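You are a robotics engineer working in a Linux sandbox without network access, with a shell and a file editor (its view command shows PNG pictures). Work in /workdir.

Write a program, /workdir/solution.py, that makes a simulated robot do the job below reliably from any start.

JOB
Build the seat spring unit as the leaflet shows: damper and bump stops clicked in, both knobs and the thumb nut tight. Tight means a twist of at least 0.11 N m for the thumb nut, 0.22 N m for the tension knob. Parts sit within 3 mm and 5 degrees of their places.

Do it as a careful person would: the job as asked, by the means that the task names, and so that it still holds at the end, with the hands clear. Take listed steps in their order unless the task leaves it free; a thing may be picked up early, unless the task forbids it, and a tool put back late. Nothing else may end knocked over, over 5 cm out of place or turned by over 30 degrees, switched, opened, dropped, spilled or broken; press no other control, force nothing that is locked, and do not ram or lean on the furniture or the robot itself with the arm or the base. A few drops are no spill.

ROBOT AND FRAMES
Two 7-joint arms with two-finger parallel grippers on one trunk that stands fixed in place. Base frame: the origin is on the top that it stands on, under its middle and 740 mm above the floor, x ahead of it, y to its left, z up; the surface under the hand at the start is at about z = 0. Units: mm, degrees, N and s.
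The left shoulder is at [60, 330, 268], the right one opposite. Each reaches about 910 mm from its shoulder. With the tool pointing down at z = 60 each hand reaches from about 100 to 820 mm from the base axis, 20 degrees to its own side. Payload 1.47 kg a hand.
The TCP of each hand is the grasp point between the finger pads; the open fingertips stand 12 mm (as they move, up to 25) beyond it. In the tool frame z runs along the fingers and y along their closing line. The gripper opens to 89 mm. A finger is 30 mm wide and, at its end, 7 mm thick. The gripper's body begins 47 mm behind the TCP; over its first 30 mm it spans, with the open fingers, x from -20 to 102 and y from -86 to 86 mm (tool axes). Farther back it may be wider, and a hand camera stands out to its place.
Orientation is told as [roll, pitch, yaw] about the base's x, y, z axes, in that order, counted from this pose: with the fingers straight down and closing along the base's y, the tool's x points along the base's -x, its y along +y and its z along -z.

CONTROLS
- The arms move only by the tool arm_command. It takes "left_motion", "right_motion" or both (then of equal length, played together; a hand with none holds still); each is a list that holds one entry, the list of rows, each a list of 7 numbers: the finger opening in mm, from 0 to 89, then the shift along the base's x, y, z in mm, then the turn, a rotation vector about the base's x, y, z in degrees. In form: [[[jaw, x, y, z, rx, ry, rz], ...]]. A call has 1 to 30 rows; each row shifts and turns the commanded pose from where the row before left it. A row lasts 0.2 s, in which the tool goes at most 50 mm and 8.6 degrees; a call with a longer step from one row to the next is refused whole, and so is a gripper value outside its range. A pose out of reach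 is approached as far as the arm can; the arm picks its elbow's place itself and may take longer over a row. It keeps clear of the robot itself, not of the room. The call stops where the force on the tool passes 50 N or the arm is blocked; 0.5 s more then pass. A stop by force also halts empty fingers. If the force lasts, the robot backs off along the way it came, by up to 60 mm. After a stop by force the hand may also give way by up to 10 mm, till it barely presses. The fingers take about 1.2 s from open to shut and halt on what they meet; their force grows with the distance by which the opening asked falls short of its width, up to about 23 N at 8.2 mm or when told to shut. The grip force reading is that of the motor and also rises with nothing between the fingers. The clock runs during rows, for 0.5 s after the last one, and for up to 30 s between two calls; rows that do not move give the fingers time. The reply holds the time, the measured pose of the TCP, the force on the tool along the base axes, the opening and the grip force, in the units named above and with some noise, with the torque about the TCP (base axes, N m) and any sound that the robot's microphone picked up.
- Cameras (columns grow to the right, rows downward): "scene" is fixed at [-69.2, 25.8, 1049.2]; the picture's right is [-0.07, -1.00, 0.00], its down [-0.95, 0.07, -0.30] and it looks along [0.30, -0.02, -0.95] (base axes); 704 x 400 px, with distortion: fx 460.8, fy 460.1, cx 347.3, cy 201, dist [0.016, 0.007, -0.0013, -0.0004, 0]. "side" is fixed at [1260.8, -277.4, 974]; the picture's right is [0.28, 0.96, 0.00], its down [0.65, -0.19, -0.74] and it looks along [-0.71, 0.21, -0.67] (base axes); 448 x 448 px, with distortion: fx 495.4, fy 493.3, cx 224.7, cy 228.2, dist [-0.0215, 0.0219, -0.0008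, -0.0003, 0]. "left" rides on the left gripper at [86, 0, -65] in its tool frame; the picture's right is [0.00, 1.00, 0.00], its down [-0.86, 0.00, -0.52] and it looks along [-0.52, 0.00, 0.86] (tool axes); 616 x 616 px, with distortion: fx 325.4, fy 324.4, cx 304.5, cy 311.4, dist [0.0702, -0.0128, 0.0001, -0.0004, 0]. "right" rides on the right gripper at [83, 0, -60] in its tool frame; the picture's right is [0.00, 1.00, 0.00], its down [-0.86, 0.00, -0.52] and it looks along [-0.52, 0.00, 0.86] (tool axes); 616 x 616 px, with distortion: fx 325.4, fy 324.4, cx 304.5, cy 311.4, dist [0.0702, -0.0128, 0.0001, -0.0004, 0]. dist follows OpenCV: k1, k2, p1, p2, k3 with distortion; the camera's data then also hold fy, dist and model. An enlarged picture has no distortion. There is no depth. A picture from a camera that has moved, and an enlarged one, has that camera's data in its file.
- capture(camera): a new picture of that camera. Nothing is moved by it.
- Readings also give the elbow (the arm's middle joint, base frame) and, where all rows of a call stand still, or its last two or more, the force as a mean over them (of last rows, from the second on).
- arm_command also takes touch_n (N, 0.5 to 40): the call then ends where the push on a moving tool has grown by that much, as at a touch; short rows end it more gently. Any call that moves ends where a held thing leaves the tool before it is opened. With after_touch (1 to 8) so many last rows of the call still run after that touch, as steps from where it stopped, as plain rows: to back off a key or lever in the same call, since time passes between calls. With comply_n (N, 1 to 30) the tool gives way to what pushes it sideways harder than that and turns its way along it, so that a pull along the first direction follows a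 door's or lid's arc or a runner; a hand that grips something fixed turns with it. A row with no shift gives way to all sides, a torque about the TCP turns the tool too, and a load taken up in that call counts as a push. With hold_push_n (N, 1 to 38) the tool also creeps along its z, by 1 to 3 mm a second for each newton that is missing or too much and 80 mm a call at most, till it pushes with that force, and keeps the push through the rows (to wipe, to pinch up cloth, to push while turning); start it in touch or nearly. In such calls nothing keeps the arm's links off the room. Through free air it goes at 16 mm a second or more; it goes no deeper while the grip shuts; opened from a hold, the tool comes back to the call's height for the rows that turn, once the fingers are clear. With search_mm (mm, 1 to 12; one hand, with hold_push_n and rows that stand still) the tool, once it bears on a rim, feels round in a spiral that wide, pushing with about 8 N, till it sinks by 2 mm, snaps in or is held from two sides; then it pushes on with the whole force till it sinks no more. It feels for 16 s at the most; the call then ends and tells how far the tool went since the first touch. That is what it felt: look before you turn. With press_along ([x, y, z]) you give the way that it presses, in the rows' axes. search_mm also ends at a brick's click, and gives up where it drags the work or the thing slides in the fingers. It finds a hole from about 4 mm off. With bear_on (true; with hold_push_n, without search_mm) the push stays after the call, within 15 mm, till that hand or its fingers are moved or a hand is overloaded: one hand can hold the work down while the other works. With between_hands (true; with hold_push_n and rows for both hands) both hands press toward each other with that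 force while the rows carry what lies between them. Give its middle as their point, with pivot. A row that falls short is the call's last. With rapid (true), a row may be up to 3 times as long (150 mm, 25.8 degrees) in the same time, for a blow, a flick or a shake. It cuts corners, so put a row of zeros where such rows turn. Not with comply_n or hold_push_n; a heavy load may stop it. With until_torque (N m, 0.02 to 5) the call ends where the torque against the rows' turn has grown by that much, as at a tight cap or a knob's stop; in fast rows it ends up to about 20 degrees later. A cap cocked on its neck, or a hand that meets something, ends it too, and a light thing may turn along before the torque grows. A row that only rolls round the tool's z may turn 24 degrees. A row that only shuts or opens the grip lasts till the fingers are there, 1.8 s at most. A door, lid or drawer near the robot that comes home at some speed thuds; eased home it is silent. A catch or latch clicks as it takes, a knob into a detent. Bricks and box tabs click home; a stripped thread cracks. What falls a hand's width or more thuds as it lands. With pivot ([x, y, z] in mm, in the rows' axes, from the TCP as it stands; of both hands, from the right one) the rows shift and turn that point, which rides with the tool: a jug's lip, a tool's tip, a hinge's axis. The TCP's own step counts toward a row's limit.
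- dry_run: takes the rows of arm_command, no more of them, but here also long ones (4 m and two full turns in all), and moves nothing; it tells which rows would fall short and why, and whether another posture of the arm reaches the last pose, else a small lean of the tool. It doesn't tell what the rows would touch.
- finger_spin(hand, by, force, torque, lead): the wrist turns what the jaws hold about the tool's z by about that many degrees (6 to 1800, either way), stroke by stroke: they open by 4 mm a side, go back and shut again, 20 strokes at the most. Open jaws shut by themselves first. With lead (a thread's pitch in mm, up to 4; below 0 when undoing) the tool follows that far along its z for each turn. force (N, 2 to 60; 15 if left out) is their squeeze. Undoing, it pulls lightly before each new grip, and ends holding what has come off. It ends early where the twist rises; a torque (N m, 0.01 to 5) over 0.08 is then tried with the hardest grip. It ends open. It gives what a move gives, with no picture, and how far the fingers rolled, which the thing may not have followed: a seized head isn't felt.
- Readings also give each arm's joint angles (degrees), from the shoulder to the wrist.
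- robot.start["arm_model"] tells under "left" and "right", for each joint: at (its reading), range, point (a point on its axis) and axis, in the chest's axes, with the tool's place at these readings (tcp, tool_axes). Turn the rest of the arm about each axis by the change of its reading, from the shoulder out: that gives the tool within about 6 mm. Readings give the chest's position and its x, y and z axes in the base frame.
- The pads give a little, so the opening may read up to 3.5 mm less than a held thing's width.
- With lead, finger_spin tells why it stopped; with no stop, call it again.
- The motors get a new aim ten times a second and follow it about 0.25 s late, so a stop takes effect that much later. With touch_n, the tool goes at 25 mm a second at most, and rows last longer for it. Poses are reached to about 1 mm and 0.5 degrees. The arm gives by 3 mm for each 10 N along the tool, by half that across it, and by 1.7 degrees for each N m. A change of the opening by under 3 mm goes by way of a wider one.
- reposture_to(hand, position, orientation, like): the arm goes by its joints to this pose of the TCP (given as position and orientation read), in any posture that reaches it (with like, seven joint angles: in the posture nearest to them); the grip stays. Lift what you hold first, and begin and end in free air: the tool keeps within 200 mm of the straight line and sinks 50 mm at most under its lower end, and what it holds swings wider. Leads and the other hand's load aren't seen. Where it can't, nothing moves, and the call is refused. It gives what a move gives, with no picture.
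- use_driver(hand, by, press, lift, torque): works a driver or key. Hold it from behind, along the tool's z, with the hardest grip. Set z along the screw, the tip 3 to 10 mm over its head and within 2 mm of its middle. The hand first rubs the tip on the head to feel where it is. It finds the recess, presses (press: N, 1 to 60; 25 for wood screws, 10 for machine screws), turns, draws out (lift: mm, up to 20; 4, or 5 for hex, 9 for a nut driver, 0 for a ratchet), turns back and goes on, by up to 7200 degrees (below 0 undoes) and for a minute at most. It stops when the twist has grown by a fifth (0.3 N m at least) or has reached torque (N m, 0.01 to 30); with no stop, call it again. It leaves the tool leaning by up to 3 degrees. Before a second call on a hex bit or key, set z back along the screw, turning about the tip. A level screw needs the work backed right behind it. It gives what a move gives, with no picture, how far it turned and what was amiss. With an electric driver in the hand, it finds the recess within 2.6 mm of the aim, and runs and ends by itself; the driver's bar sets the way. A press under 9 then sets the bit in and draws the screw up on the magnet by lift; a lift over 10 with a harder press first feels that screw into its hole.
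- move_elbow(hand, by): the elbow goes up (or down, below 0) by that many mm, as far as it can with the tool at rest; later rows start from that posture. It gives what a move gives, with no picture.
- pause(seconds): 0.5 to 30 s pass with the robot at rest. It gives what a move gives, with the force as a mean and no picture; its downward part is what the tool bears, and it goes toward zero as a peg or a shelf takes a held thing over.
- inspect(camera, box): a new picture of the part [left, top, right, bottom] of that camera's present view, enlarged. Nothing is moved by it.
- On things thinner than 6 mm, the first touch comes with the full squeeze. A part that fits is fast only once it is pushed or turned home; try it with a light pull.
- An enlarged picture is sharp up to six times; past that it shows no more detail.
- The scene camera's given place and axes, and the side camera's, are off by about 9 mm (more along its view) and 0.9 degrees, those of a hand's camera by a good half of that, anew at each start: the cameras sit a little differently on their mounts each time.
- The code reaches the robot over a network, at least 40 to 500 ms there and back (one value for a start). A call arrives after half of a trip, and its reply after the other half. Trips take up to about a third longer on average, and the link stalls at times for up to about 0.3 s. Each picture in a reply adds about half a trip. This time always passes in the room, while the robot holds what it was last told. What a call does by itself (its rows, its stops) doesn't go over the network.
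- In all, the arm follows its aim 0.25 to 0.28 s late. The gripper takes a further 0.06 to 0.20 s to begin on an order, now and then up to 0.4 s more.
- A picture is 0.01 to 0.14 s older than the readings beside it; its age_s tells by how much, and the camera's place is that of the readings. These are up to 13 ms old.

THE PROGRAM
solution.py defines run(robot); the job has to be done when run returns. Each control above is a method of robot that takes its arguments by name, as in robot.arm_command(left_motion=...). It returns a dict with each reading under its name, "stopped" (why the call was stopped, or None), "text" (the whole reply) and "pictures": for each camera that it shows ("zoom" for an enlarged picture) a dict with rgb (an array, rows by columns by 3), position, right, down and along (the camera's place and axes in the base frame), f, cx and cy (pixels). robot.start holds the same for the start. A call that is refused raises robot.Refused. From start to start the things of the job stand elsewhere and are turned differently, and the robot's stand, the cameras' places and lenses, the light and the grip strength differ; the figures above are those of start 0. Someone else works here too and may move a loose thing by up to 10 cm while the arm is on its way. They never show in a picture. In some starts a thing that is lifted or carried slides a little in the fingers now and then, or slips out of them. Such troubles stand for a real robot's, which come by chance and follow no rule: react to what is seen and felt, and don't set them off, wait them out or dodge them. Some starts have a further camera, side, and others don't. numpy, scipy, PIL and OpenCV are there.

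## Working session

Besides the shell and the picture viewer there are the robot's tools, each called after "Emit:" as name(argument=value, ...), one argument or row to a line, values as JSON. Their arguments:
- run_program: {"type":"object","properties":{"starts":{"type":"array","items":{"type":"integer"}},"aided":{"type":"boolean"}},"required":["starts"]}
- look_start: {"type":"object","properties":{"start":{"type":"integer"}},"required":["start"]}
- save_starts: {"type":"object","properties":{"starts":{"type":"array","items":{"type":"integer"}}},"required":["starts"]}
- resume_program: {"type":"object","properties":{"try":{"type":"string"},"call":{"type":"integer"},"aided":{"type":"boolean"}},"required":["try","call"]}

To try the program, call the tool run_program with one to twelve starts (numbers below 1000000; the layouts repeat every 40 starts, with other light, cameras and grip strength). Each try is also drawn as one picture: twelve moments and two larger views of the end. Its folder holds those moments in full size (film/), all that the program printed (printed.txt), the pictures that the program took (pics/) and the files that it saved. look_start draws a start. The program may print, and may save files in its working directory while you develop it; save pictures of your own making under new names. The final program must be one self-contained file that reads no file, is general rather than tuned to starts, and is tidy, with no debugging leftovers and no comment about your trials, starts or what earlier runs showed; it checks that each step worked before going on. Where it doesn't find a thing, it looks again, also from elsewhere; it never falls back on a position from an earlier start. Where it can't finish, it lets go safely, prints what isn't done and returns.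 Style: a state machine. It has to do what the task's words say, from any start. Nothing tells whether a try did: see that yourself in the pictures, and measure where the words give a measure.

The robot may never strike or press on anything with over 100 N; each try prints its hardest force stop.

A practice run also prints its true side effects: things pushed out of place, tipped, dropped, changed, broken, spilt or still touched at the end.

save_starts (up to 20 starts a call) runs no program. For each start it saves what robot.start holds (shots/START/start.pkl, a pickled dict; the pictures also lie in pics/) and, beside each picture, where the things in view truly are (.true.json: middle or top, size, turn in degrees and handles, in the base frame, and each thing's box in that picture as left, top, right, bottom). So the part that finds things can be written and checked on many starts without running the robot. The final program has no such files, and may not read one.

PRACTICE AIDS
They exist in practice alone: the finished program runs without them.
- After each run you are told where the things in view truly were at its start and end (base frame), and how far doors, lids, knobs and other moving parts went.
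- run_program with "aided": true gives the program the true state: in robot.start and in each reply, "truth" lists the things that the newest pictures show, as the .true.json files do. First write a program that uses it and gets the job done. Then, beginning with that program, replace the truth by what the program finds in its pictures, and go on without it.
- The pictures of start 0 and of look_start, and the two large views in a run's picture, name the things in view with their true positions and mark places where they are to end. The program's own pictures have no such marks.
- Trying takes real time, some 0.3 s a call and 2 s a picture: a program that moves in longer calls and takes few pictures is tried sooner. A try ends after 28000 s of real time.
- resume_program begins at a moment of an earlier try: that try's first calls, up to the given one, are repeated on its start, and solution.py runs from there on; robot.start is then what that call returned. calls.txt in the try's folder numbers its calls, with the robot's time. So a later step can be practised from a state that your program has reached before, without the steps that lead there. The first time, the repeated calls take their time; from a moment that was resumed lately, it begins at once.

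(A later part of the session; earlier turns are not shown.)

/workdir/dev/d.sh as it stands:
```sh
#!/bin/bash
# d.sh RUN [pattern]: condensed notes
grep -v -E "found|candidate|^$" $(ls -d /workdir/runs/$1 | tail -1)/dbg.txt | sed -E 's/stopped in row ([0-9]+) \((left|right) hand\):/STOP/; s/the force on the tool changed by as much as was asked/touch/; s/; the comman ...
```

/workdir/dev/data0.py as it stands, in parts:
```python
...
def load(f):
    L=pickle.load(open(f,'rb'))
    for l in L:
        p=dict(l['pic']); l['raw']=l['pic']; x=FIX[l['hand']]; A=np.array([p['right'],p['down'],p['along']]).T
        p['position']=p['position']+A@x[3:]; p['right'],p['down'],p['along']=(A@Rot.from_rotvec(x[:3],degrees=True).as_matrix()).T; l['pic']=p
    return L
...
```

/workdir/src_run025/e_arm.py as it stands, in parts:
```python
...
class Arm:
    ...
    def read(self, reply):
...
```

Emit:
run_program(
  starts=[140,141,142,143,144,145,146,147,148,149,150],
  aided=true,
)

```text
start 140: the program ran to its end; ended at 1165 s after 499 calls; force stops 0; side effects: none; picture: runs/028_start140/film.png
truly, at the start (base frame, mm): spring unit base middle [432.0, -59.0, 64.0], turned 99.0 degrees; seat bracket middle [187.0, -97.0, 21.0], turned -13.0 degrees; rubber buffer middle [356.0, -403.0, 6.0], turned -44.0 degrees; spring cup middle [172.0, 153.0, 10.0], turned -11.0 degrees; coil spring middle [249.0, 121.0, 36.0], turned 9.0 degrees; guide bush middle [532.0, -274.0, 14.0], turned -71.0 degrees; spring cup middle [402.0, 348.0, 10.0], turned 151.0 degrees; coil spring middle [462.0, 247.0, 36.0], turned -94.0 degrees; guide bush middle [456.0, -484.0, 14.0], turned -91.0 degrees; damper middle [473.0, -401.0, 55.0], turned -89.0 degrees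; thumb nut middle [575.0, -488.0, 9.0], turned -20.0 degrees; bump stop middle [210.0, -441.0, 24.0], turned -134.0 degrees; tension knob middle [179.0, -220.0, 12.0], turned 89.0 degrees; bump stop middle [267.0, -332.0, 24.0], turned -9.0 degrees; tension knob middle [213.0, -296.0, 12.0], turned 17.0 degrees; parts rack middle [445.0, -347.0, 9.0], turned -89.0 degrees
truly, at the end (base frame, mm): spring unit base middle [432.0, -59.0, 64.0], turned 99.0 degrees; seat bracket middle [432.0, -59.0, 101.0], turned -81.0 degrees; rubber buffer middle [432.0, -59.0, 100.0], turned -124.0 degrees; spring cup middle [449.0, -157.0, 22.0], turned -27.0 degrees; coil spring middle [448.0, -156.0, 53.0], turned 82.0 degrees; guide bush middle [449.0, -158.0, 94.0], turned 29.0 degrees; spring cup middle [415.0, 40.0, 22.0], turned -169.0 degrees; coil spring middle [416.0, 40.0, 53.0], turned -39.0 degrees; guide bush middle [416.0, 40.0, 94.0], turned -66.0 degrees; damper middle [432.0, -59.0, 67.0], turned -20.0 degrees; thumb nut middle [432.0, -59.0, 122.0], turned 61.0 degrees; bump stop middle [424.0, -11.0, 27.0], turned -7.0 degrees; tension knob middle [448.0, -157.0, 128.0], turned -111.0 degrees; bump stop middle [440.0, -106.0, 27.0], turned -120.0 degrees; tension knob middle [415.0, 40.0, 128.0], turned -50.0 degrees
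carry: dropped on purpose
carry: dropped on purpose
carry: dropped on purpose
carry: dropped on purpose
calls 500 real 1667 cpu 348 MB 300 began 20:00:12

start 141: the program ran to its end; ended at 893 s after 441 calls; force stops 0; side effects: none; picture: runs/028_start141/film.png
truly, at the start (base frame, mm): spring unit base middle [330.0, 0.0, 64.0], turned -90.0 degrees; seat bracket middle [210.0, -5.0, 24.0], turned -82.0 degrees; rubber buffer middle [490.0, -372.0, 6.0], turned 108.0 degrees; spring cup middle [212.0, 381.0, 10.0], turned 118.0 degrees; coil spring middle [400.0, 189.0, 36.0], turned -48.0 degrees; guide bush middle [83.0, -70.0, 14.0], turned 31.0 degrees; spring cup middle [484.0, 304.0, 10.0], turned 24.0 degrees; coil spring middle [259.0, 265.0, 36.0], turned -79.0 degrees; guide bush middle [429.0, -145.0, 14.0], turned 144.0 degrees; damper middle [396.0, -355.0, 55.0], turned -90.0 degrees; thumb nut middle [205.0, -274.0, 9.0], turned 6.0 degrees; bump stop middle [371.0, -178.0, 24.0], turned -20.0 degrees; tension knob middle [222.0, -205.0, 12.0], turned -142.0 degrees; bump stop middle [208.0, -329.0, 24.0], turned -172.0 degrees; tension knob middle [99.0, -191.0, 12.0], turned 80.0 degrees; leaflet middle [585.0, 26.0, 133.0], turned -93.0 degrees
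truly, at the end (base frame, mm): spring unit base middle [330.0, 0.0, 64.0], turned -90.0 degrees; seat bracket middle [331.0, 1.0, 101.0], turned -90.0 degrees; rubber buffer middle [331.0, 0.0, 100.0], turned -26.0 degrees; spring cup middle [330.0, -100.0, 22.0], turned 100.0 degrees; coil spring middle [331.0, 99.0, 53.0], turned -48.0 degrees; guide bush middle [330.0, -100.0, 94.0], turned 33.0 degrees; spring cup middle [330.0, 99.0, 22.0], turned 12.0 degrees; coil spring middle [330.0, -101.0, 53.0], turned -109.0 degrees; guide bush middle [330.0, 100.0, 94.0], turned -66.0 degrees; damper middle [330.0, 0.0, 67.0], turned -30.0 degrees; thumb nut middle [330.0, 0.0, 122.0], turned -132.0 degrees; bump stop middle [330.0, 48.0, 27.0], turned 145.0 degrees; tension knob middle [330.0, 100.0, 128.0], turned -60.0 degrees; bump stop middle [330.0, -48.0, 27.0], turned -165.0 degrees; tension knob middle [330.0, -100.0, 128.0], turned -60.0 degrees
carry: dropped on purpose
calls 442 real 1246 cpu 198 MB 326 began 20:00:38

start 142: the program ran to its end; ended at 1394 s after 526 calls; force stops 0; side effects: none; picture: runs/028_start142/film.png
truly, at the start (base frame, mm): spring unit base middle [550.0, -80.0, 64.0], turned 180.0 degrees; seat bracket middle [749.0, 138.0, 12.0], turned -25.0 degrees; rubber buffer middle [270.0, -347.0, 6.0], turned 69.0 degrees; spring cup middle [590.0, -187.0, 10.0], turned -89.0 degrees; coil spring middle [850.0, -300.0, 36.0], turned -71.0 degrees; guide bush middle [416.0, 69.0, 14.0], turned 72.0 degrees; spring cup middle [752.0, -13.0, 10.0], turned -65.0 degrees; coil spring middle [861.0, -187.0, 36.0], turned -122.0 degrees; guide bush middle [508.0, -183.0, 14.0], turned -68.0 degrees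; damper middle [207.0, -118.0, 55.0], turned 175.0 degrees; thumb nut middle [246.0, -221.0, 9.0], turned -131.0 degrees; bump stop middle [361.0, -194.0, 24.0], turned 140.0 degrees; tension knob middle [520.0, 204.0, 12.0], turned 6.0 degrees; bump stop middle [178.0, 13.0, 24.0], turned -7.0 degrees; tension knob middle [308.0, 122.0, 12.0], turned 33.0 degrees; leaflet middle [550.0, -339.0, 133.0], turned 180.0 degrees
truly, at the end (base frame, mm): spring unit base middle [550.0, -80.0, 64.0], turned 180.0 degrees; seat bracket middle [749.0, 138.0, 12.0], turned -25.0 degrees; rubber buffer middle [270.0, -347.0, 6.0], turned 69.0 degrees; spring cup middle [650.0, -81.0, 22.0], turned 139.0 degrees; coil spring middle [830.0, -317.0, 21.0], turned 31.0 degrees; guide bush middle [416.0, 69.0, 14.0], turned 72.0 degrees; spring cup middle [450.0, -80.0, 22.0], turned -131.0 degrees; coil spring middle [651.0, -81.0, 53.0], turned -59.0 degrees; guide bush middle [508.0, -183.0, 14.0], turned -68.0 degrees; damper middle [550.0, -80.0, 67.0], turned 87.0 degrees; thumb nut middle [246.0, -221.0, 9.0], turned -131.0 degrees; bump stop middle [598.0, -80.0, 27.0], turned 127.0 degrees; tension knob middle [520.0, 204.0, 12.0], turned 6.0 degrees; bump stop middle [502.0, -80.0, 27.0], turned -112.0 degrees; tension knob middle [308.0, 122.0, 12.0], turned 33.0 degrees
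carry: the part slipped out of the fingers
the damper is not in its place
carry: dropped on purpose
carry: dropped on purpose
the bump stop is not in its place
carry: dropped on purpose
pick: the fingers did not close on the spring as they should
carry: the part slipped out of the fingers
carry: dropped on purpose
no way to take the spring
no way to take the spring
no way to take the spring
no way to take the spring
no way to take the spring
no way to take the spring
no way to take the spring
no way to take the spring
not done: 1 x spring
not done: 1 x bracket
not done: 2 x guide bush
not done: 2 x tension knob
not done: 1 x rubber buffer
not done: 1 x thumb nut
calls 527 real 2444 cpu 988 MB 321 began 20:00:10

start 143: the program ran to its end; ended at 1145 s after 551 calls; force stops 0; side effects: none; picture: runs/028_start143/film.png
truly, at the start (base frame, mm): spring unit base middle [380.0, -50.0, 64.0], turned -90.0 degrees; seat bracket middle [181.0, -22.0, 21.0], turned -112.0 degrees; rubber buffer middle [170.0, -370.0, 6.0], turned 62.0 degrees; spring cup middle [498.0, 211.0, 10.0], turned -31.0 degrees; coil spring middle [484.0, -23.0, 36.0], turned 162.0 degrees; guide bush middle [317.0, -360.0, 14.0], turned 7.0 degrees; spring cup middle [262.0, 331.0, 10.0], turned 13.0 degrees; coil spring middle [484.0, 50.0, 36.0], turned 171.0 degrees; guide bush middle [152.0, -208.0, 14.0], turned 59.0 degrees; damper middle [469.0, -384.0, 55.0], turned -82.0 degrees; thumb nut middle [288.0, -427.0, 9.0], turned -64.0 degrees; bump stop middle [238.0, -286.0, 24.0], turned -9.0 degrees; tension knob middle [244.0, -225.0, 12.0], turned 68.0 degrees; bump stop middle [525.0, -463.0, 24.0], turned -48.0 degrees; tension knob middle [316.0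, -284.0, 12.0], turned -161.0 degrees; parts rack middle [436.0, -333.0, 9.0], turned -82.0 degrees
truly, at the end (base frame, mm): spring unit base middle [380.0, -50.0, 64.0], turned -90.0 degrees; seat bracket middle [380.0, -50.0, 101.0], turned 90.0 degrees; rubber buffer middle [379.0, -50.0, 100.0], turned -57.0 degrees; spring cup middle [379.0, 50.0, 22.0], turned 26.0 degrees; coil spring middle [381.0, -150.0, 53.0], turned -4.0 degrees; guide bush middle [380.0, -149.0, 94.0], turned 0.0 degrees; spring cup middle [380.0, -150.0, 22.0], turned -164.0 degrees; coil spring middle [379.0, 49.0, 53.0], turned -129.0 degrees; guide bush middle [380.0, 50.0, 94.0], turned -91.0 degrees; damper middle [380.0, -50.0, 67.0], turned -22.0 degrees; thumb nut middle [380.0, -50.0, 122.0], turned -124.0 degrees; bump stop middle [380.0, -2.0, 27.0], turned 180.0 degrees; tension knob middle [380.0, -150.0, 128.0], turned -2.0 degrees; bump stop middle [380.0, -98.0, 27.0], turned 44.0 degrees; tension knob middle [380.0, 50.0, 128.0], turned 120.0 degrees
carry: the part slipped out of the fingers
the bump stop is not in its place
no way to take the bump stop
carry: dropped on purpose
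carry: dropped on purpose
carry: reposture_to was refused: it found no way there; nothing moved
carry: dropped on purpose
calls 552 real 1551 cpu 303 MB 315 began 20:00:33

start 144: the program ran to its end; ended at 2544 s after 872 calls; force stops 0; side effects: none; picture: runs/028_start144/film.png
truly, at the start (base frame, mm): spring unit base middle [380.0, 50.0, 64.0], turned -90.0 degrees; seat bracket middle [229.0, 305.0, 12.0], turned 78.0 degrees; rubber buffer middle [416.0, -398.0, 6.0], turned -13.0 degrees; spring cup middle [171.0, 122.0, 10.0], turned 145.0 degrees; coil spring middle [443.0, 395.0, 36.0], turned -76.0 degrees; guide bush middle [133.0, -64.0, 14.0], turned -48.0 degrees; spring cup middle [378.0, 275.0, 10.0], turned 102.0 degrees; coil spring middle [449.0, 493.0, 36.0], turned -103.0 degrees; guide bush middle [273.0, -191.0, 14.0], turned -40.0 degrees; damper middle [446.0, -305.0, 55.0], turned -90.0 degrees; thumb nut middle [338.0, -125.0, 9.0], turned -154.0 degrees; bump stop middle [254.0, -62.0, 24.0], turned -51.0 degrees; tension knob middle [158.0, -162.0, 12.0], turned -59.0 degrees; bump stop middle [557.0, -266.0, 24.0], turned 28.0 degrees; tension knob middle [257.0, -297.0, 12.0], turned -31.0 degrees; parts rack middle [420.0, -250.0, 9.0], turned -90.0 degrees
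truly, at the end (base frame, mm): spring unit base middle [380.0, 50.0, 64.0], turned -90.0 degrees; seat bracket middle [380.0, 50.0, 101.0], turned 90.0 degrees; rubber buffer middle [380.0, 50.0, 100.0], turned -87.0 degrees; spring cup middle [380.0, 151.0, 22.0], turned 29.0 degrees; coil spring middle [380.0, 152.0, 53.0], turned -86.0 degrees; guide bush middle [380.0, 150.0, 94.0], turned -42.0 degrees; spring cup middle [379.0, -50.0, 22.0], turned -105.0 degrees; coil spring middle [378.0, -51.0, 53.0], turned -74.0 degrees; guide bush middle [379.0, -50.0, 94.0], turned 75.0 degrees; damper middle [380.0, 50.0, 67.0], turned -30.0 degrees; thumb nut middle [380.0, 50.0, 122.0], turned -143.0 degrees; bump stop middle [380.0, 98.0, 27.0], turned -30.0 degrees; tension knob middle [380.0, 150.0, 128.0], turned -180.0 degrees; bump stop middle [380.0, 2.0, 27.0], turned 88.0 degrees; tension knob middle [380.0, -50.0, 128.0], turned 60.0 degrees
carry: dropped on purpose
the bump stop is not in its place
carry: dropped on purpose
the spring cup is not in its place
carry: dropped on purpose
carry: dropped on purpose
carry: dropped on purpose
carry: dropped on purpose
carry: dropped on purpose
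carry: dropped on purpose
calls 873 real 2918 cpu 886 MB 308 began 20:00:39

start 145: the program ran to its end; ended at 739 s after 437 calls; force stops 0; side effects: none; picture: runs/028_start145/film.png
truly, at the start (base frame, mm): spring unit base middle [380.0, -200.0, 64.0], turned -90.0 degrees; seat bracket middle [264.0, -241.0, 24.0], turned -97.0 degrees; rubber buffer middle [286.0, -537.0, 6.0], turned 78.0 degrees; spring cup middle [462.0, 8.0, 10.0], turned -94.0 degrees; coil spring middle [480.0, -182.0, 36.0], turned 68.0 degrees; guide bush middle [491.0, -558.0, 14.0], turned -17.0 degrees; spring cup middle [290.0, 207.0, 10.0], turned -126.0 degrees; coil spring middle [442.0, 182.0, 36.0], turned -148.0 degrees; guide bush middle [428.0, -409.0, 14.0], turned 161.0 degrees; damper middle [404.0, -609.0, 55.0], turned -99.0 degrees; thumb nut middle [160.0, -216.0, 9.0], turned 176.0 degrees; bump stop middle [478.0, -342.0, 24.0], turned 179.0 degrees; tension knob middle [194.0, -451.0, 12.0], turned -48.0 degrees; bump stop middle [189.0, -523.0, 24.0], turned -31.0 degrees; tension knob middle [182.0, -54.0, 12.0], turned -32.0 degrees; parts rack middle [387.0, -551.0, 9.0], turned -99.0 degrees
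truly, at the end (base frame, mm): spring unit base middle [380.0, -200.0, 64.0], turned -90.0 degrees; seat bracket middle [380.0, -200.0, 101.0], turned -90.0 degrees; rubber buffer middle [380.0, -200.0, 100.0], turned 167.0 degrees; spring cup middle [380.0, -101.0, 22.0], turned -90.0 degrees; coil spring middle [379.0, -300.0, 53.0], turned 82.0 degrees; guide bush middle [379.0, -300.0, 94.0], turned 89.0 degrees; spring cup middle [380.0, -300.0, 22.0], turned -36.0 degrees; coil spring middle [381.0, -102.0, 53.0], turned -58.0 degrees; guide bush middle [380.0, -100.0, 94.0], turned 20.0 degrees; damper middle [380.0, -200.0, 67.0], turned -9.0 degrees; thumb nut middle [380.0, -200.0, 122.0], turned 107.0 degrees; bump stop middle [380.0, -152.0, 27.0], turned -19.0 degrees; tension knob middle [380.0, -300.0, 128.0], turned -120.0 degrees; tension knob middle [380.0, -100.0, 128.0], turned 120.0 degrees
carry: dropped on purpose
carry: dropped on purpose
carry: dropped on purpose
carry: dropped on purpose
calls 438 real 877 cpu 103 MB 332 began 20:00:37

start 146: the program ran to its end; ended at 1071 s after 503 calls; force stops 0; side effects: none; picture: runs/028_start146/film.png
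truly, at the start (base frame, mm): spring unit base middle [414.0, 66.0, 64.0], turned -91.0 degrees; seat bracket middle [256.0, 48.0, 24.0], turned 81.0 degrees; rubber buffer middle [213.0, -217.0, 6.0], turned 62.0 degrees; spring cup middle [311.0, 297.0, 10.0], turned 156.0 degrees; coil spring middle [542.0, 356.0, 36.0], turned -151.0 degrees; guide bush middle [291.0, -300.0, 14.0], turned 118.0 degrees; spring cup middle [210.0, 377.0, 10.0], turned 40.0 degrees; coil spring middle [351.0, 387.0, 36.0], turned 55.0 degrees; guide bush middle [267.0, -391.0, 14.0], turned 63.0 degrees; damper middle [481.0, -228.0, 55.0], turned -91.0 degrees; thumb nut middle [501.0, -4.0, 9.0], turned -178.0 degrees; bump stop middle [238.0, -130.0, 24.0], turned 5.0 degrees; tension knob middle [470.0, -358.0, 12.0], turned -122.0 degrees; bump stop middle [150.0, -37.0, 24.0], turned 96.0 degrees; tension knob middle [350.0, -150.0, 12.0], turned 38.0 degrees; leaflet middle [634.0, 53.0, 133.0], turned -90.0 degrees
truly, at the end (base frame, mm): spring unit base middle [414.0, 66.0, 64.0], turned -91.0 degrees; seat bracket middle [414.0, 66.0, 101.0], turned 89.0 degrees; rubber buffer middle [414.0, 65.0, 100.0], turned -30.0 degrees; spring cup middle [415.0, 166.0, 22.0], turned 50.0 degrees; coil spring middle [415.0, 166.0, 53.0], turned -122.0 degrees; guide bush middle [412.0, -34.0, 94.0], turned 166.0 degrees; spring cup middle [413.0, -34.0, 22.0], turned -154.0 degrees; coil spring middle [414.0, -34.0, 53.0], turned 79.0 degrees; guide bush middle [416.0, 166.0, 94.0], turned 141.0 degrees; damper middle [414.0, 66.0, 67.0], turned 24.0 degrees; thumb nut middle [414.0, 66.0, 122.0], turned -29.0 degrees; bump stop middle [414.0, 114.0, 27.0], turned 168.0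 degrees; tension knob middle [412.0, -34.0, 128.0], turned -121.0 degrees; bump stop middle [413.0, 18.0, 27.0], turned 132.0 degrees; tension knob middle [415.0, 166.0, 128.0], turned -46.0 degrees
carry: dropped on purpose
the damper is not in its place
carry: dropped on purpose
the bump stop has not clicked in
carry: dropped on purpose
carry: dropped on purpose
carry: dropped on purpose
calls 504 real 1427 cpu 247 MB 313 began 20:01:05

start 147: the program ran to its end; ended at 1943 s after 738 calls; force stops 0; side effects: none; picture: runs/028_start147/film.png
truly, at the start (base frame, mm): spring unit base middle [380.0, -50.0, 64.0], turned -90.0 degrees; seat bracket middle [143.0, -120.0, 20.0], turned -5.0 degrees; rubber buffer middle [466.0, -496.0, 6.0], turned 160.0 degrees; spring cup middle [214.0, 67.0, 10.0], turned -171.0 degrees; coil spring middle [285.0, 53.0, 36.0], turned -4.0 degrees; guide bush middle [264.0, -229.0, 14.0], turned -97.0 degrees; spring cup middle [260.0, 326.0, 10.0], turned 177.0 degrees; coil spring middle [244.0, 173.0, 36.0], turned -168.0 degrees; guide bush middle [273.0, -467.0, 14.0], turned -162.0 degrees; damper middle [427.0, -400.0, 55.0], turned -91.0 degrees; thumb nut middle [476.0, -204.0, 9.0], turned -50.0 degrees; bump stop middle [405.0, -516.0, 24.0], turned -128.0 degrees; tension knob middle [265.0, -315.0, 12.0], turned 153.0 degrees; bump stop middle [503.0, -263.0, 24.0], turned 158.0 degrees; tension knob middle [493.0, -63.0, 12.0], turned 66.0 degrees; leaflet middle [639.0, -50.0, 133.0], turned -90.0 degrees
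truly, at the end (base frame, mm): spring unit base middle [380.0, -50.0, 64.0], turned -90.0 degrees; seat bracket middle [381.0, -49.0, 101.0], turned -90.0 degrees; rubber buffer middle [380.0, -51.0, 100.0], turned 12.0 degrees; spring cup middle [380.0, 49.0, 22.0], turned 91.0 degrees; coil spring middle [381.0, 49.0, 53.0], turned -124.0 degrees; guide bush middle [380.0, -150.0, 94.0], turned 49.0 degrees; spring cup middle [380.0, -151.0, 22.0], turned 122.0 degrees; coil spring middle [381.0, -151.0, 53.0], turned 14.0 degrees; guide bush middle [380.0, 50.0, 94.0], turned -162.0 degrees; damper middle [380.0, -50.0, 67.0], turned -36.0 degrees; thumb nut middle [380.0, -50.0, 122.0], turned -76.0 degrees; bump stop middle [380.0, -98.0, 27.0], turned 157.0 degrees; tension knob middle [380.0, 50.0, 128.0], turned 0.0 degrees; bump stop middle [380.0, -2.0, 27.0], turned -51.0 degrees; tension knob middle [380.0, -150.0, 128.0], turned 61.0 degrees
carry: dropped on purpose
carry: dropped on purpose
carry: dropped on purpose
carry: dropped on purpose
pick: the fingers did not close on the bracket as they should
carry: the part slipped out of the fingers
carry: the part slipped out of the fingers
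carry: dropped on purpose
carry: reposture_to was refused: it found no way there; nothing moved
calls 739 real 2496 cpu 694 MB 336 began 20:01:05

start 148: the program ran to its end; ended at 1103 s after 527 calls; force stops 0; side effects: none; picture: runs/028_start148/film.png
truly, at the start (base frame, mm): spring unit base middle [360.0, 177.0, 64.0], turned 92.0 degrees; seat bracket middle [188.0, 154.0, 14.0], turned -73.0 degrees; rubber buffer middle [230.0, -221.0, 6.0], turned -162.0 degrees; spring cup middle [516.0, 446.0, 10.0], turned 134.0 degrees; coil spring middle [468.0, 257.0, 36.0], turned -11.0 degrees; guide bush middle [454.0, -46.0, 14.0], turned -176.0 degrees; spring cup middle [415.0, 375.0, 10.0], turned 83.0 degrees; coil spring middle [188.0, 346.0, 36.0], turned 157.0 degrees; guide bush middle [588.0, -258.0, 14.0], turned -83.0 degrees; damper middle [531.0, -319.0, 55.0], turned -82.0 degrees; thumb nut middle [224.0, -356.0, 9.0], turned 69.0 degrees; bump stop middle [269.0, -267.0, 24.0], turned -88.0 degrees; tension knob middle [337.0, -106.0, 12.0], turned 129.0 degrees; bump stop middle [393.0, -26.0, 24.0], turned 48.0 degrees; tension knob middle [165.0, -87.0, 12.0], turned -127.0 degrees; bracket rest middle [253.0, 60.0, 6.0], turned -91.0 degrees
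truly, at the end (base frame, mm): spring unit base middle [360.0, 177.0, 64.0], turned 92.0 degrees; seat bracket middle [360.0, 178.0, 101.0], turned 92.0 degrees; rubber buffer middle [360.0, 177.0, 100.0], turned 113.0 degrees; spring cup middle [364.0, 77.0, 22.0], turned 141.0 degrees; coil spring middle [364.0, 76.0, 53.0], turned 8.0 degrees; guide bush middle [364.0, 77.0, 94.0], turned 6.0 degrees; spring cup middle [356.0, 277.0, 22.0], turned -80.0 degrees; coil spring middle [355.0, 278.0, 53.0], turned 69.0 degrees; guide bush middle [356.0, 277.0, 94.0], turned 107.0 degrees; damper middle [360.0, 177.0, 67.0], turned -17.0 degrees; thumb nut middle [360.0, 177.0, 122.0], turned 8.0 degrees; bump stop middle [362.0, 129.0, 27.0], turned 64.0 degrees; tension knob middle [356.0, 277.0, 128.0], turned 123.0 degrees; bump stop middle [358.0, 225.0, 27.0], turned 140.0 degrees; tension knob middle [364.0, 77.0, 128.0], turned -58.0 degrees
carry: dropped on purpose
pick: the fingers did not close on the bump stop as they should
the bump stop has not clicked in
carry: dropped on purpose
carry: dropped on purpose
carry: dropped on purpose
carry: reposture_to was refused: it found no way there; nothing moved
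calls 528 real 1597 cpu 333 MB 306 began 20:01:07

start 149: the program ran to its end; ended at 853 s after 474 calls; force stops 0; side effects: none; picture: runs/028_start149/film.png
truly, at the start (base frame, mm): spring unit base middle [397.0, 159.0, 64.0], turned -89.0 degrees; seat bracket middle [169.0, 174.0, 14.0], turned -155.0 degrees; rubber buffer middle [103.0, -90.0, 6.0], turned 98.0 degrees; spring cup middle [119.0, 485.0, 10.0], turned -179.0 degrees; coil spring middle [323.0, 387.0, 36.0], turned -45.0 degrees; guide bush middle [546.0, -151.0, 14.0], turned 171.0 degrees; spring cup middle [479.0, 477.0, 10.0], turned 4.0 degrees; coil spring middle [416.0, 379.0, 36.0], turned 37.0 degrees; guide bush middle [352.0, -14.0, 14.0], turned 169.0 degrees; damper middle [446.0, -211.0, 55.0], turned -88.0 degrees; thumb nut middle [279.0, 8.0, 9.0], turned 122.0 degrees; bump stop middle [349.0, -340.0, 24.0], turned -56.0 degrees; tension knob middle [301.0, -124.0, 12.0], turned 106.0 degrees; bump stop middle [574.0, -210.0, 24.0], turned -41.0 degrees; tension knob middle [176.0, 51.0, 12.0], turned 56.0 degrees; leaflet middle [600.0, 156.0, 133.0], turned -89.0 degrees
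truly, at the end (base frame, mm): spring unit base middle [397.0, 159.0, 64.0], turned -89.0 degrees; seat bracket middle [397.0, 159.0, 101.0], turned -90.0 degrees; rubber buffer middle [397.0, 158.0, 100.0], turned -141.0 degrees; spring cup middle [399.0, 59.0, 22.0], turned -29.0 degrees; coil spring middle [399.0, 59.0, 53.0], turned -150.0 degrees; guide bush middle [399.0, 59.0, 94.0], turned 8.0 degrees; spring cup middle [396.0, 259.0, 22.0], turned -4.0 degrees; coil spring middle [397.0, 259.0, 53.0], turned 8.0 degrees; guide bush middle [396.0, 259.0, 94.0], turned -175.0 degrees; damper middle [397.0, 159.0, 67.0], turned -104.0 degrees; thumb nut middle [397.0, 159.0, 122.0], turned -131.0 degrees; bump stop middle [398.0, 111.0, 27.0], turned 109.0 degrees; tension knob middle [396.0, 259.0, 128.0], turned 1.0 degrees; bump stop middle [397.0, 207.0, 28.0], turned 104.0 degrees; tension knob middle [398.0, 59.0, 128.0], turned 1.0 degrees
carry: dropped on purpose
the damper has not clicked in
carry: dropped on purpose
carry: dropped on purpose
carry: dropped on purpose
calls 475 real 1021 cpu 117 MB 303 began 20:00:12

start 150: the program ran to its end; ended at 997 s after 518 calls; force stops 0; side effects: none; picture: runs/028_start150/film.png
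truly, at the start (base frame, mm): spring unit base middle [380.0, 150.0, 64.0], turned -90.0 degrees; seat bracket middle [137.0, 145.0, 19.0], turned 178.0 degrees; rubber buffer middle [452.0, -264.0, 6.0], turned 38.0 degrees; spring cup middle [317.0, 379.0, 10.0], turned -83.0 degrees; coil spring middle [206.0, 418.0, 36.0], turned 110.0 degrees; guide bush middle [190.0, 49.0, 14.0], turned 101.0 degrees; spring cup middle [490.0, 423.0, 10.0], turned -162.0 degrees; coil spring middle [326.0, 482.0, 36.0], turned 44.0 degrees; guide bush middle [270.0, -104.0, 14.0], turned -33.0 degrees; damper middle [447.0, -200.0, 55.0], turned -91.0 degrees; thumb nut middle [264.0, 50.0, 9.0], turned -62.0 degrees; bump stop middle [344.0, -25.0, 24.0], turned -120.0 degrees; tension knob middle [225.0, -233.0, 12.0], turned -4.0 degrees; bump stop middle [230.0, -33.0, 24.0], turned -45.0 degrees; tension knob middle [137.0, -65.0, 12.0], turned -64.0 degrees; parts rack middle [422.0, -144.0, 9.0], turned -91.0 degrees
truly, at the end (base frame, mm): spring unit base middle [379.0, 150.0, 64.0], turned -90.0 degrees; seat bracket middle [379.0, 150.0, 101.0], turned 90.0 degrees; rubber buffer middle [380.0, 150.0, 100.0], turned 39.0 degrees; spring cup middle [379.0, 49.0, 22.0], turned 141.0 degrees; coil spring middle [379.0, 49.0, 53.0], turned -10.0 degrees; guide bush middle [379.0, 50.0, 94.0], turned 150.0 degrees; spring cup middle [379.0, 250.0, 22.0], turned -129.0 degrees; coil spring middle [377.0, 250.0, 53.0], turned -76.0 degrees; guide bush middle [379.0, 249.0, 94.0], turned 57.0 degrees; damper middle [379.0, 150.0, 67.0], turned -1.0 degrees; thumb nut middle [379.0, 150.0, 122.0], turned -164.0 degrees; bump stop middle [380.0, 102.0, 27.0],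 turned -90.0 degrees; tension knob middle [380.0, 50.0, 128.0], turned 0.0 degrees; bump stop middle [379.0, 198.0, 27.0], turned -180.0 degrees; tension knob middle [379.0, 250.0, 128.0], turned -120.0 degrees
pick: the fingers did not close on the guide bush as they should
carry: the part slipped out of the fingers
the tension knob is not in its place
carry: dropped on purpose
calls 519 real 1275 cpu 219 MB 304 began 20:00:10
```

```bash
cd /workdir; for r in 149 145; do echo == $r; bash dev/d.sh 028_start$r 170 | awk '/plan spring cup/{exit} {print}' | grep -v -E "base|found|missing|leaflet" | tail -48; done
```

```text
== 149
[16 25s] calibrated right 1 0.88 [399.4 160.2 0.] 90.61
[25 46s] calibrated right 5 0.84 [397.1 159. 0.] 90.63
[37 69s] calibrated left 6 0.89 [397.3 159. 0.] 90.78
[60 109s] plan damper left 0 1.9 lean 0 drop 0 roll 0.0
[65 146s] seen [446.3 -211.3 -0.] [0.2 0.2 -0.] 0 0.85
[70 155s] gripped 26.1 [0.3 1.3 0.]
[73 160s] INJECTED DROP damper [463.2 15.4 206.1] 0.41
[73 160s] TROUBLE carry dropped on purpose
[84 172s] again [('damper', array([469. , 51.6, 15.6]), 92)]
[88 185s] look_over damper [471. 52.4 12.8] 90 86 0.86
[88 185s] plan damper left None 24.7 lean 150 drop 0 roll 0.0
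[93 207s] seen [467.2 -2.8 13.] [-0.3 -0.3 -0.] 90 0.92
[96 213s] gripped 26.2 [-0.1 0. -0.2]
[102 225s] held [-0.5 -0.1 0.8] [0.4 0.8 -0.2] 0.92 26.2
[113 242s] look_over damper [210.9 -48.1 11.5] 90 -90 0.84
[113 242s] plan damper left 0 6.1 lean 52 drop 0 roll 0.0
[116 252s] seen [211.7 7.7 11.6] [1.1 0.8 -0.] 90 0.91
[120 260s] gripped 25.3 [-0.9 -0.4 1.]
[124 266s] held [0. -0.4 -1.4] [0.3 0. 0.3] 0.91 25.3
[128 272s] over [0.5 0.4 20.] [0. -0. 0.]
[129 274s] down [-0.1 0.5 1.3] [-0.4 0.3 3.7] False False
[130 275s] down [-0. 0.5 1.3] [-1. -0.2 3.7] False False
[131 277s] pushed [-0.1 0.2 1.4] [-0.3 -1. 0.3] True False
[137 285s] check [-0.2 0.4 -0.6] 0.78
[137 285s] plan damper left 0 1.9 lean 0 drop 0 roll 0.0
[144 297s] gripped 25.2 [0.3 0.3 0.1]
[147 301s] down [-1. -0.7 -0.1] [0.5 -1.2 0.1] False False
[148 303s] pushed [-0.6 0. -1.3] [0.1 0.4 1.1] True True
[151 306s] check [-0. 0. -0.7] 0.93
[151 306s] plan bump stop right 48 1.2 lean 0 drop 0 roll 0.0
[157 320s] seen [574. -208.9 -0.] [-1.4 1.2 -0.] 0 0.94
[162 329s] gripped 24.0 [0.4 -0.4 -0.3]
[166 337s] INJECTED DROP bump stop [396.9 207.3 285.2] 1.0
[166 337s] TROUBLE carry dropped on purpose
[171 342s] check [-0.4 -0.9 0.2] 0.89
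[171 342s] plan bump stop right 48 0.9 lean 0 drop 0 roll 0.0
[177 353s] gripped 23.6 [0.9 0.7 -0.1]
[182 358s] check [-0.6 -0.2 0.2] 0.89
[182 358s] plan bump stop right -48 1.4 lean 0 drop 0 roll 0.0
[185 364s] seen [348.8 -340.5 -0.] [-0.3 0.2 -0.] 0 0.9
[190 374s] gripped 23.5 [0.5 0.2 0.5]
[195 383s] held [-0.6 -0. -0.4] [-0. -0.2 0.] 0.94 23.5
[200 390s] over [0.5 -1.4 15.6] [0. -0.1 0.1]
[201 392s] down [-1.3 -2.6 8.8] [-0.4 0.3 1.5] True False
[202 393s] down [-0.9 -3.1 8.8] [-1.5 -0.7 0.6] True False
[203 400s] searched [-0.8 0.6 0.1] [0.6 0.2 0.7] STOP it sank and bears again, or is held from two sides
[204 401s] down [-0.8 0.6 0.1] [-0.1 -2.1 3.3] False True
[207 404s] check [-0.3 0.4 -0.2] 0.72
== 145
[15 24s] calibrated left 1 0.85 [378.7 -202.3 0.] 89.77
[15 24s] calibrated right 2 0.89 [380.1 -202.1 0.] 89.76
[24 45s] calibrated right 6 0.91 [380. -200.2 0.] 89.98
[36 70s] calibrated left 5 0.89 [380. -199.9 0.] 89.96
[57 108s] plan damper right 0 1.9 lean 0 drop 0 roll 0.0
[62 147s] seen [404.1 -609. -0.] [0.7 0.6 -0.] 0 0.84
[67 155s] gripped 25.6 [0.9 -0.5 0.9]
[71 160s] held [0.2 -0.3 -0.3] [0.4 0.3 -0.] 0.96 25.6
[76 167s] over [-0.3 -0.5 20.2] [-0.1 0.1 -0.2]
[77 169s] down [-0.3 1. 1.5] [-0.8 -0.4 1.6] False False
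[78 170s] down [-0.2 0.9 1.5] [0.4 -1.3 1.2] False False
[79 172s] pushed [-0.1 0.2 0.3] [-0.5 -0.9 1.2] True True
[82 175s] check [-0. -0.2 0.5] 0.96
[82 175s] plan bump stop right 48 1.0 lean 0 drop 0 roll 0.0
[85 180s] seen [478. -341.9 -0.] [-0.4 -0.1 -0.] 0 0.94
[89 187s] gripped 23.0 [0.9 -0.3 0.4]
[93 195s] INJECTED DROP bump stop [380.6 -151.4 161.9] 1.0
[93 195s] TROUBLE carry dropped on purpose
[98 200s] check [-0.1 -0.2 -0.2] 0.91
[98 200s] plan bump stop right 48 0.9 lean 0 drop 0 roll 0.0
[104 209s] gripped 23.8 [1.7 -0.1 0.]
[107 213s] down [-0.1 0.1 0.2] [-1.7 2.8 -2.] True True
[110 216s] check [-0.1 -0.3 0.] 0.9
[110 216s] plan bump stop right -48 2.4 lean 0 drop 0 roll 0.0
[114 222s] seen [189.1 -523.2 -0.] [-0.6 -0.2 -0.] 0 0.95
[117 228s] gripped 24.0 [0.4 0. -0.6]
[120 233s] INJECTED DROP bump stop [259. -622.3 215.4] 1.0
[120 233s] TROUBLE carry dropped on purpose
[125 239s] again [('bump stop', array([259.1, -623. , 23.5]), 0)]
[130 250s] look_over bump stop [259.1 -622.6 23.5] 0 -175 0.89
[130 250s] plan bump stop right -48 0.9 lean 0 drop 0 roll 0.0
[133 259s] seen [259.3 -622.7 0.] [0.1 -0.1 -0.] 0 0.95
[138 267s] gripped 24.1 [-0.3 0.7 0.9]
[144 276s] held [-0. 0.1 -0.3] [0.1 -0. -0.] 0.98 24.1
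[149 282s] over [0. -0.1 15.6] [0.1 -0.3 -0.1]
[150 284s] down [1. -0.2 8.9] [-0.2 0.7 1.5] True False
[151 285s] down [0.8 -0.2 8.5] [-0.9 0.3 2.] True False
[152 288s] searched [-0.9 0.2 0.2] [1.1 -0.2 -0.8] STOP it sank and bears again, or is held from two sides
[153 289s] down [-0.9 0.2 0.2] [-1. -0.3 2.3] False True
[156 292s] check [-0.6 0. -0.3] 0.77
```

View /workdir/runs/028_start145/film.png

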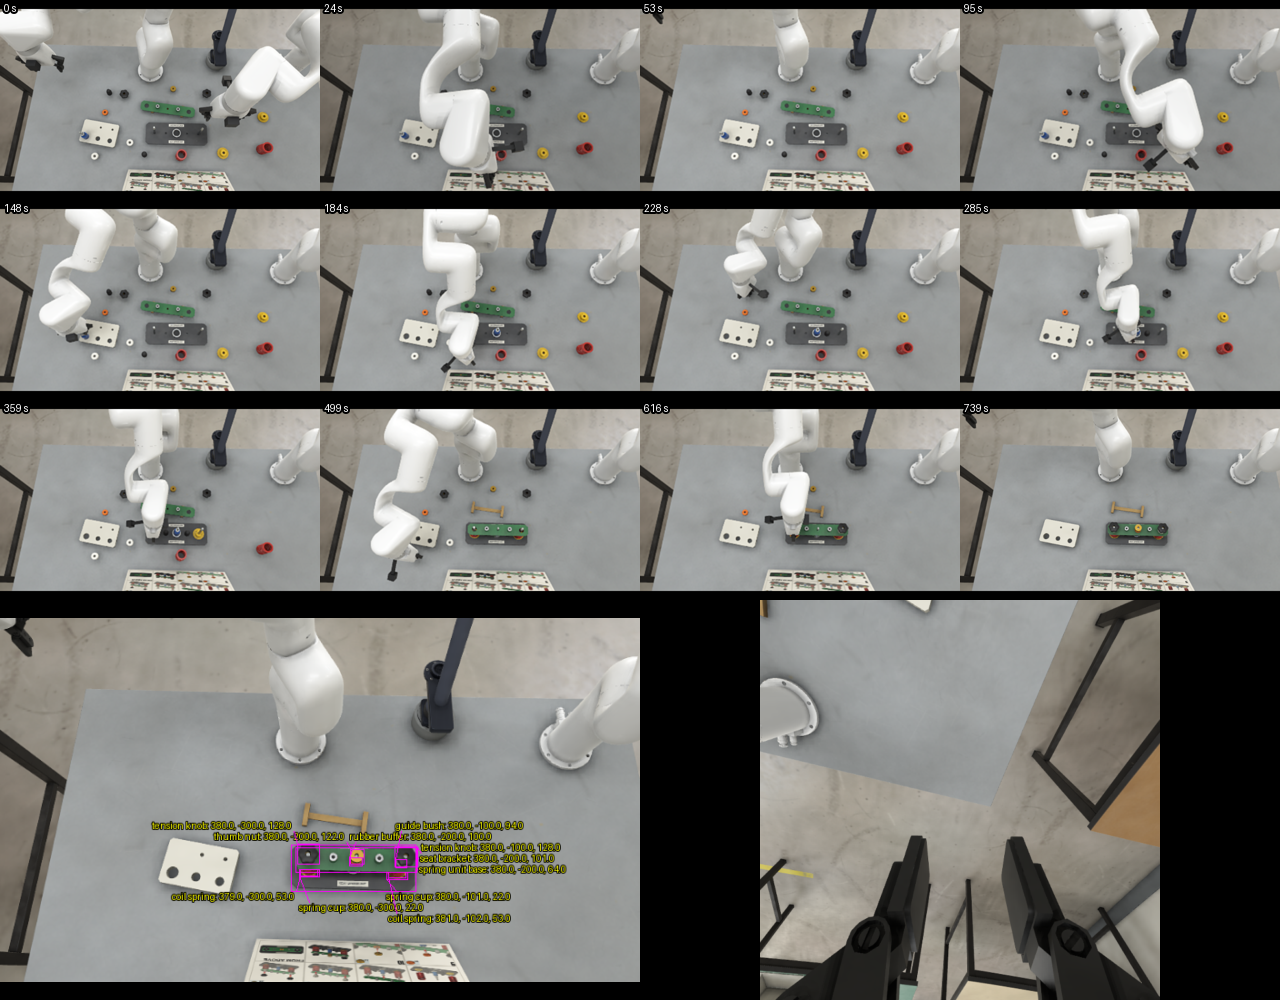

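```bash
cd /workdir && grep -n "def feels_hold" -A22 src/e_arm.py; python dev/log.py 028_start149 164 182 0 | cut -c1-260; python - <<'E'
import pickle
L=pickle.load(open('/workdir/runs/028_start149/log.pkl','rb'))
for i in range(160,215):
    n,a,r=L[i]
    if 'truth' in r:
        t=[ (x['name'],x.get('middle')) for x in (r['truth'] if isinstance(r['truth'],list) else []) if 'stop' in x['name']]
        print(i,n,r.get('heard'),t)
    elif r.get('heard'): print(i,n,r['heard'])
E
```

```text
186:    def feels_hold(self):
187-        """Whether the load stays where it is against a light pull."""
188-        self.lift(0)
189-        return not self.lift(4, 1, touch_n=4)
190-
191-    def grip(self, jaw):
192-        if jaw != self.jaw:
193-            self.jaw = jaw
194-            self.play(self.still(2))
195-
196-    def hand(self, jaw):
197-        """Spheres that fill the whole hand with its camera, with a margin behind the fingers."""
198-        camera = apply(self.mount, -13 * Z)
199-        stalk = np.c_[np.linspace(camera, (36, 0, -128), 4), (23, 14, 14, 14)]
200-        return np.r_[finger_spheres(jaw), np.r_[hand_spheres(jaw), stalk] + (0, 0, 0, 2)]
201-
202-    def lowest(self, tools, jaw):
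203-        """The height of the hand's lowest point for each of the tool poses."""
204-        hand = self.hand(jaw)
205-        return (placed(tools, hand)[..., 2] - hand[:, 3]).min(1)
206-
207-    def room(self, joints, jaw, things=None, limit=30):
208-        """For each posture, how far the arm and the hand keep from the things and from the other arm."""
164 reposture_to r  -> t332 [ 573.3 -208.2  300.2] [ -0.1   0.  105. ] w24.0 F[-1.8  0.1 -0.2]
     
165 reposture_to r  -> t334 [396.6 207.5 300.1] [   0.1    0.  -119.2] w24.0 F[ 0.3  0.6 -0.5]
     
166 arm_command r  6r jaw38 [0. 0. 0. 0. 0. 0.] -> t337 [396.8 207.1 300.2] [   0.     0.1 -119.3] w37.8 F[-0.6  0.  -0.5]
     
167 arm_command r  2r jaw50 [0. 0. 0. 0. 0. 0.] -> t338 [396.8 207.1 300.1] [   0.     0.1 -119.3] w49.4 F[ 0.5 -0.5  0. ]
     
168 arm_command r  2r jaw50 [ 0.   0.  -0.1  0.   0.   0. ] -> t339 [396.8 207.1 300.1] [   0.     0.1 -119.3] w49.4 F[0.9 0.3 0.3]
     
169 arm_command r  2r jaw36 [0. 0. 0. 0. 0. 0.] -> t341 [396.8 207.1 300.1] [   0.     0.1 -119.3] w35.5 F[-0.5  0.4  0.3]
     
170 arm_command r  5r jaw36 [   0.     0.  -122.7    0.     0.     0. ] -> t342 [398.  205.7 177. ] [   0.     0.  -119.3] w35.5 F[-0.4  0.1 -0.9]
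     
171 inspect r 
     
172 reposture_to r  -> t344 [396.6 207.  177.4] [   0.     0.1 -119.2] w35.5 F[ 0.5  0.4 -0.6]
     
173 arm_command r  4r jaw36 [  0.    0.  -80.5   0.    0.    0. ] -> t346 [395.3 208.2  97.3] [   0.     0.1 -119.3] w35.5 F[-0.1  0.7  0.2]
     
174 arm_command r {'touch_n': 6} 3r jaw36 [  0.   0. -55.   0.   0.   0.] -> t349 [395.4 205.5  43.7] [   0.     0.1 -119.3] w35.5 F[-0.6  0.   0.6]
     
175 arm_command r  3r jaw36 [ 1.  1. -2.  0.  0.  0.] -> t350 [396.5 207.4  40.8] [   0.     0.1 -119.3] w35.5 F[ 0.  -0.1  0.6]
     
176 arm_command r  3r jaw36 [0. 0. 1. 0. 0. 0.] -> t351 [396.4 207.5  41.9] [   0.     0.1 -119.3] w35.5 F[0.6 0.  0.1]
     
177 arm_command r  2r jaw0 [0. 0. 0. 0. 0. 0.] -> t353 [396.4 207.4  41.8] [   0.     0.1 -119.3] w23.6 F[ 0.9  0.7 -0.1]
     
178 arm_command r  2r jaw0 [ 0.   0.  -0.1  0.   0.   0. ] -> t354 [396.4 207.4  41.8] [   0.     0.1 -119.3] w23.6 F[ 0.3 -0.1 -0.1]
     
179 arm_command r {'touch_n': 4} 5r jaw0 [0. 0. 4. 0. 0. 0.] -> t355 [396.7 207.6  41.8] [   0.     0.1 -119.2] w23.6 F[-0.9 -0.8  0.6] STOP stopped in row 3 (right hand): the force on the tool changed by as much as was asked; the commanded pose now l
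     
180 arm_command r  2r jaw36 [0. 0. 0. 0. 0. 0.] -> t356 [397.4 208.6  41.6] [   0.     0.1 -119.2] w36.6 F[ 0.4  0.  -0.1]
     
181 arm_command r  5r jaw36 [  0.    0.  135.6   0.    0.    0. ] -> t358 [395.9 206.4 177. ] [   0.     0.1 -119.2] w36.6 F[-0.5 -0.5 -0.3]
     
182 inspect r 
     
160 arm_command None [('bump stop', None), ('bump stop', None)]
161 arm_command None [('bump stop', None), ('bump stop', None)]
162 arm_command None [('bump stop', None), ('bump stop', None)]
163 arm_command None [('bump stop', None), ('bump stop', None)]
164 reposture_to None [('bump stop', None), ('bump stop', None)]
165 reposture_to None [('bump stop', None), ('bump stop', None)]
166 arm_command thud [('bump stop', None), ('bump stop', None)]
167 arm_command None [('bump stop', None), ('bump stop', None)]
168 arm_command None [('bump stop', None), ('bump stop', None)]
169 arm_command None [('bump stop', None), ('bump stop', None)]
170 arm_command None [('bump stop', None), ('bump stop', None)]
171 inspect None [('bump stop', None), ('bump stop', None)]
172 reposture_to None [('bump stop', None), ('bump stop', None)]
173 arm_command None [('bump stop', None), ('bump stop', None)]
174 arm_command None [('bump stop', None), ('bump stop', None)]
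175 arm_command None [('bump stop', None), ('bump stop', None)]
176 arm_command None [('bump stop', None), ('bump stop', None)]
177 arm_command None [('bump stop', None), ('bump stop', None)]
178 arm_command None [('bump stop', None), ('bump stop', None)]
179 arm_command None [('bump stop', None), ('bump stop', None)]
180 arm_command None [('bump stop', None), ('bump stop', None)]
181 arm_command None [('bump stop', None), ('bump stop', None)]
182 inspect None [('bump stop', None), ('bump stop', None)]
183 reposture_to None [('bump stop', None), ('bump stop', None)]
184 reposture_to None [('bump stop', None), ('bump stop', None)]
185 inspect None [('bump stop', None), ('bump stop', None)]
186 arm_command None [('bump stop', None), ('bump stop', None)]
187 arm_command None [('bump stop', None), ('bump stop', None)]
188 arm_command None [('bump stop', None), ('bump stop', None)]
189 arm_command None [('bump stop', None), ('bump stop', None)]
190 arm_command None [('bump stop', None), ('bump stop', None)]
191 arm_command None [('bump stop', None), ('bump stop', None)]
192 reposture_to None [('bump stop', None), ('bump stop', None)]
193 reposture_to None [('bump stop', None), ('bump stop', None)]
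194 reposture_to None [('bump stop', None), ('bump stop', None)]
195 inspect None [('bump stop', None), ('bump stop', None)]
196 capture None [('bump stop', None), ('bump stop', None)]
197 arm_command None [('bump stop', None), ('bump stop', None)]
198 arm_command None [('bump stop', None), ('bump stop', None)]
199 arm_command None [('bump stop', None), ('bump stop', None)]
200 arm_command None [('bump stop', None), ('bump stop', None)]
201 arm_command None [('bump stop', None), ('bump stop', None)]
202 arm_command None [('bump stop', None), ('bump stop', None)]
203 arm_command snap [('bump stop', None), ('bump stop', None)]
204 arm_command None [('bump stop', None), ('bump stop', None)]
205 arm_command None [('bump stop', None), ('bump stop', None)]
206 arm_command None [('bump stop', None), ('bump stop', None)]
207 inspect None [('bump stop', None), ('bump stop', None)]
208 arm_command None [('bump stop', None), ('bump stop', None)]
209 reposture_to None [('bump stop', None), ('bump stop', None)]
210 reposture_to None [('bump stop', None), ('bump stop', None)]
211 reposture_to None [('bump stop', None), ('bump stop', None)]
212 inspect None [('bump stop', None), ('bump stop', None)]
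213 arm_command None [('bump stop', None), ('bump stop', None)]
214 arm_command None [('bump stop', None), ('bump stop', None)]
```

```bash
cd /workdir && grep -n "clicked" src/e_arm.py; python - <<'E'
import pickle,glob,collections
L=pickle.load(open('/workdir/runs/028_start149/log.pkl','rb'))
print([x for x in L[213][2]['truth'] if 'stop' in x['name']])
C=collections.Counter()
for d in sorted(glob.glob('runs/0[12]*_start*')):
    if int(d[5:8])<13: continue
    try: L=pickle.load(open(d+'/log.pkl','rb'))
    except Exception as e: continue
    H=[(i,r['heard']) for i,(n,a,r) in enumerate(L) if r.get('heard')]
    for _,h in H: C[str(h)]+=1
    sn=[i for i,h in H if 'snap' in str(h)]
    txt=open(d+'/dbg.txt').read() if glob.glob(d+'/dbg.txt') else ''
    if len(sn)!=3 and 'plan spring cup' in txt and 'calibrated' in txt: print(d,H[:8])
print(C)
E
```

```text
118:        self.other, self.load, self.hold, self.jaw, self.clicked = None, None, None, WIDE, False
132:        self.clicked = (self.clicked or "snap" in heard) and "pop" not in heard
[{'name': 'bump stop', 'centre': [398.0, 111.0, 27.0], 'size': [24.0, 24.0, 47.0], 'yaw': 109.0, 'tilt': 0, 'foot_top_z': [3.0, 50.0]}, {'name': 'bump stop', 'centre': [396.0, 207.0, 28.0], 'size': [24.0, 24.0, 47.0], 'yaw': 104.0, 'tilt': 0, 'foot_top_z': [4.0, 51.0]}]
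runs/017_start23 [(83, 'snap'), (101, 'snap'), (121, 'snap, thud'), (134, 'pop'), (151, 'snap'), (285, 'thud')]
runs/028_start149 [(73, 'thud'), (148, 'snap'), (166, 'thud'), (203, 'snap'), (274, 'thud')]
Counter({'snap': 294, 'thud': 114, 'pop': 4, 'thud, thud': 2, 'snap, thud': 1})
```

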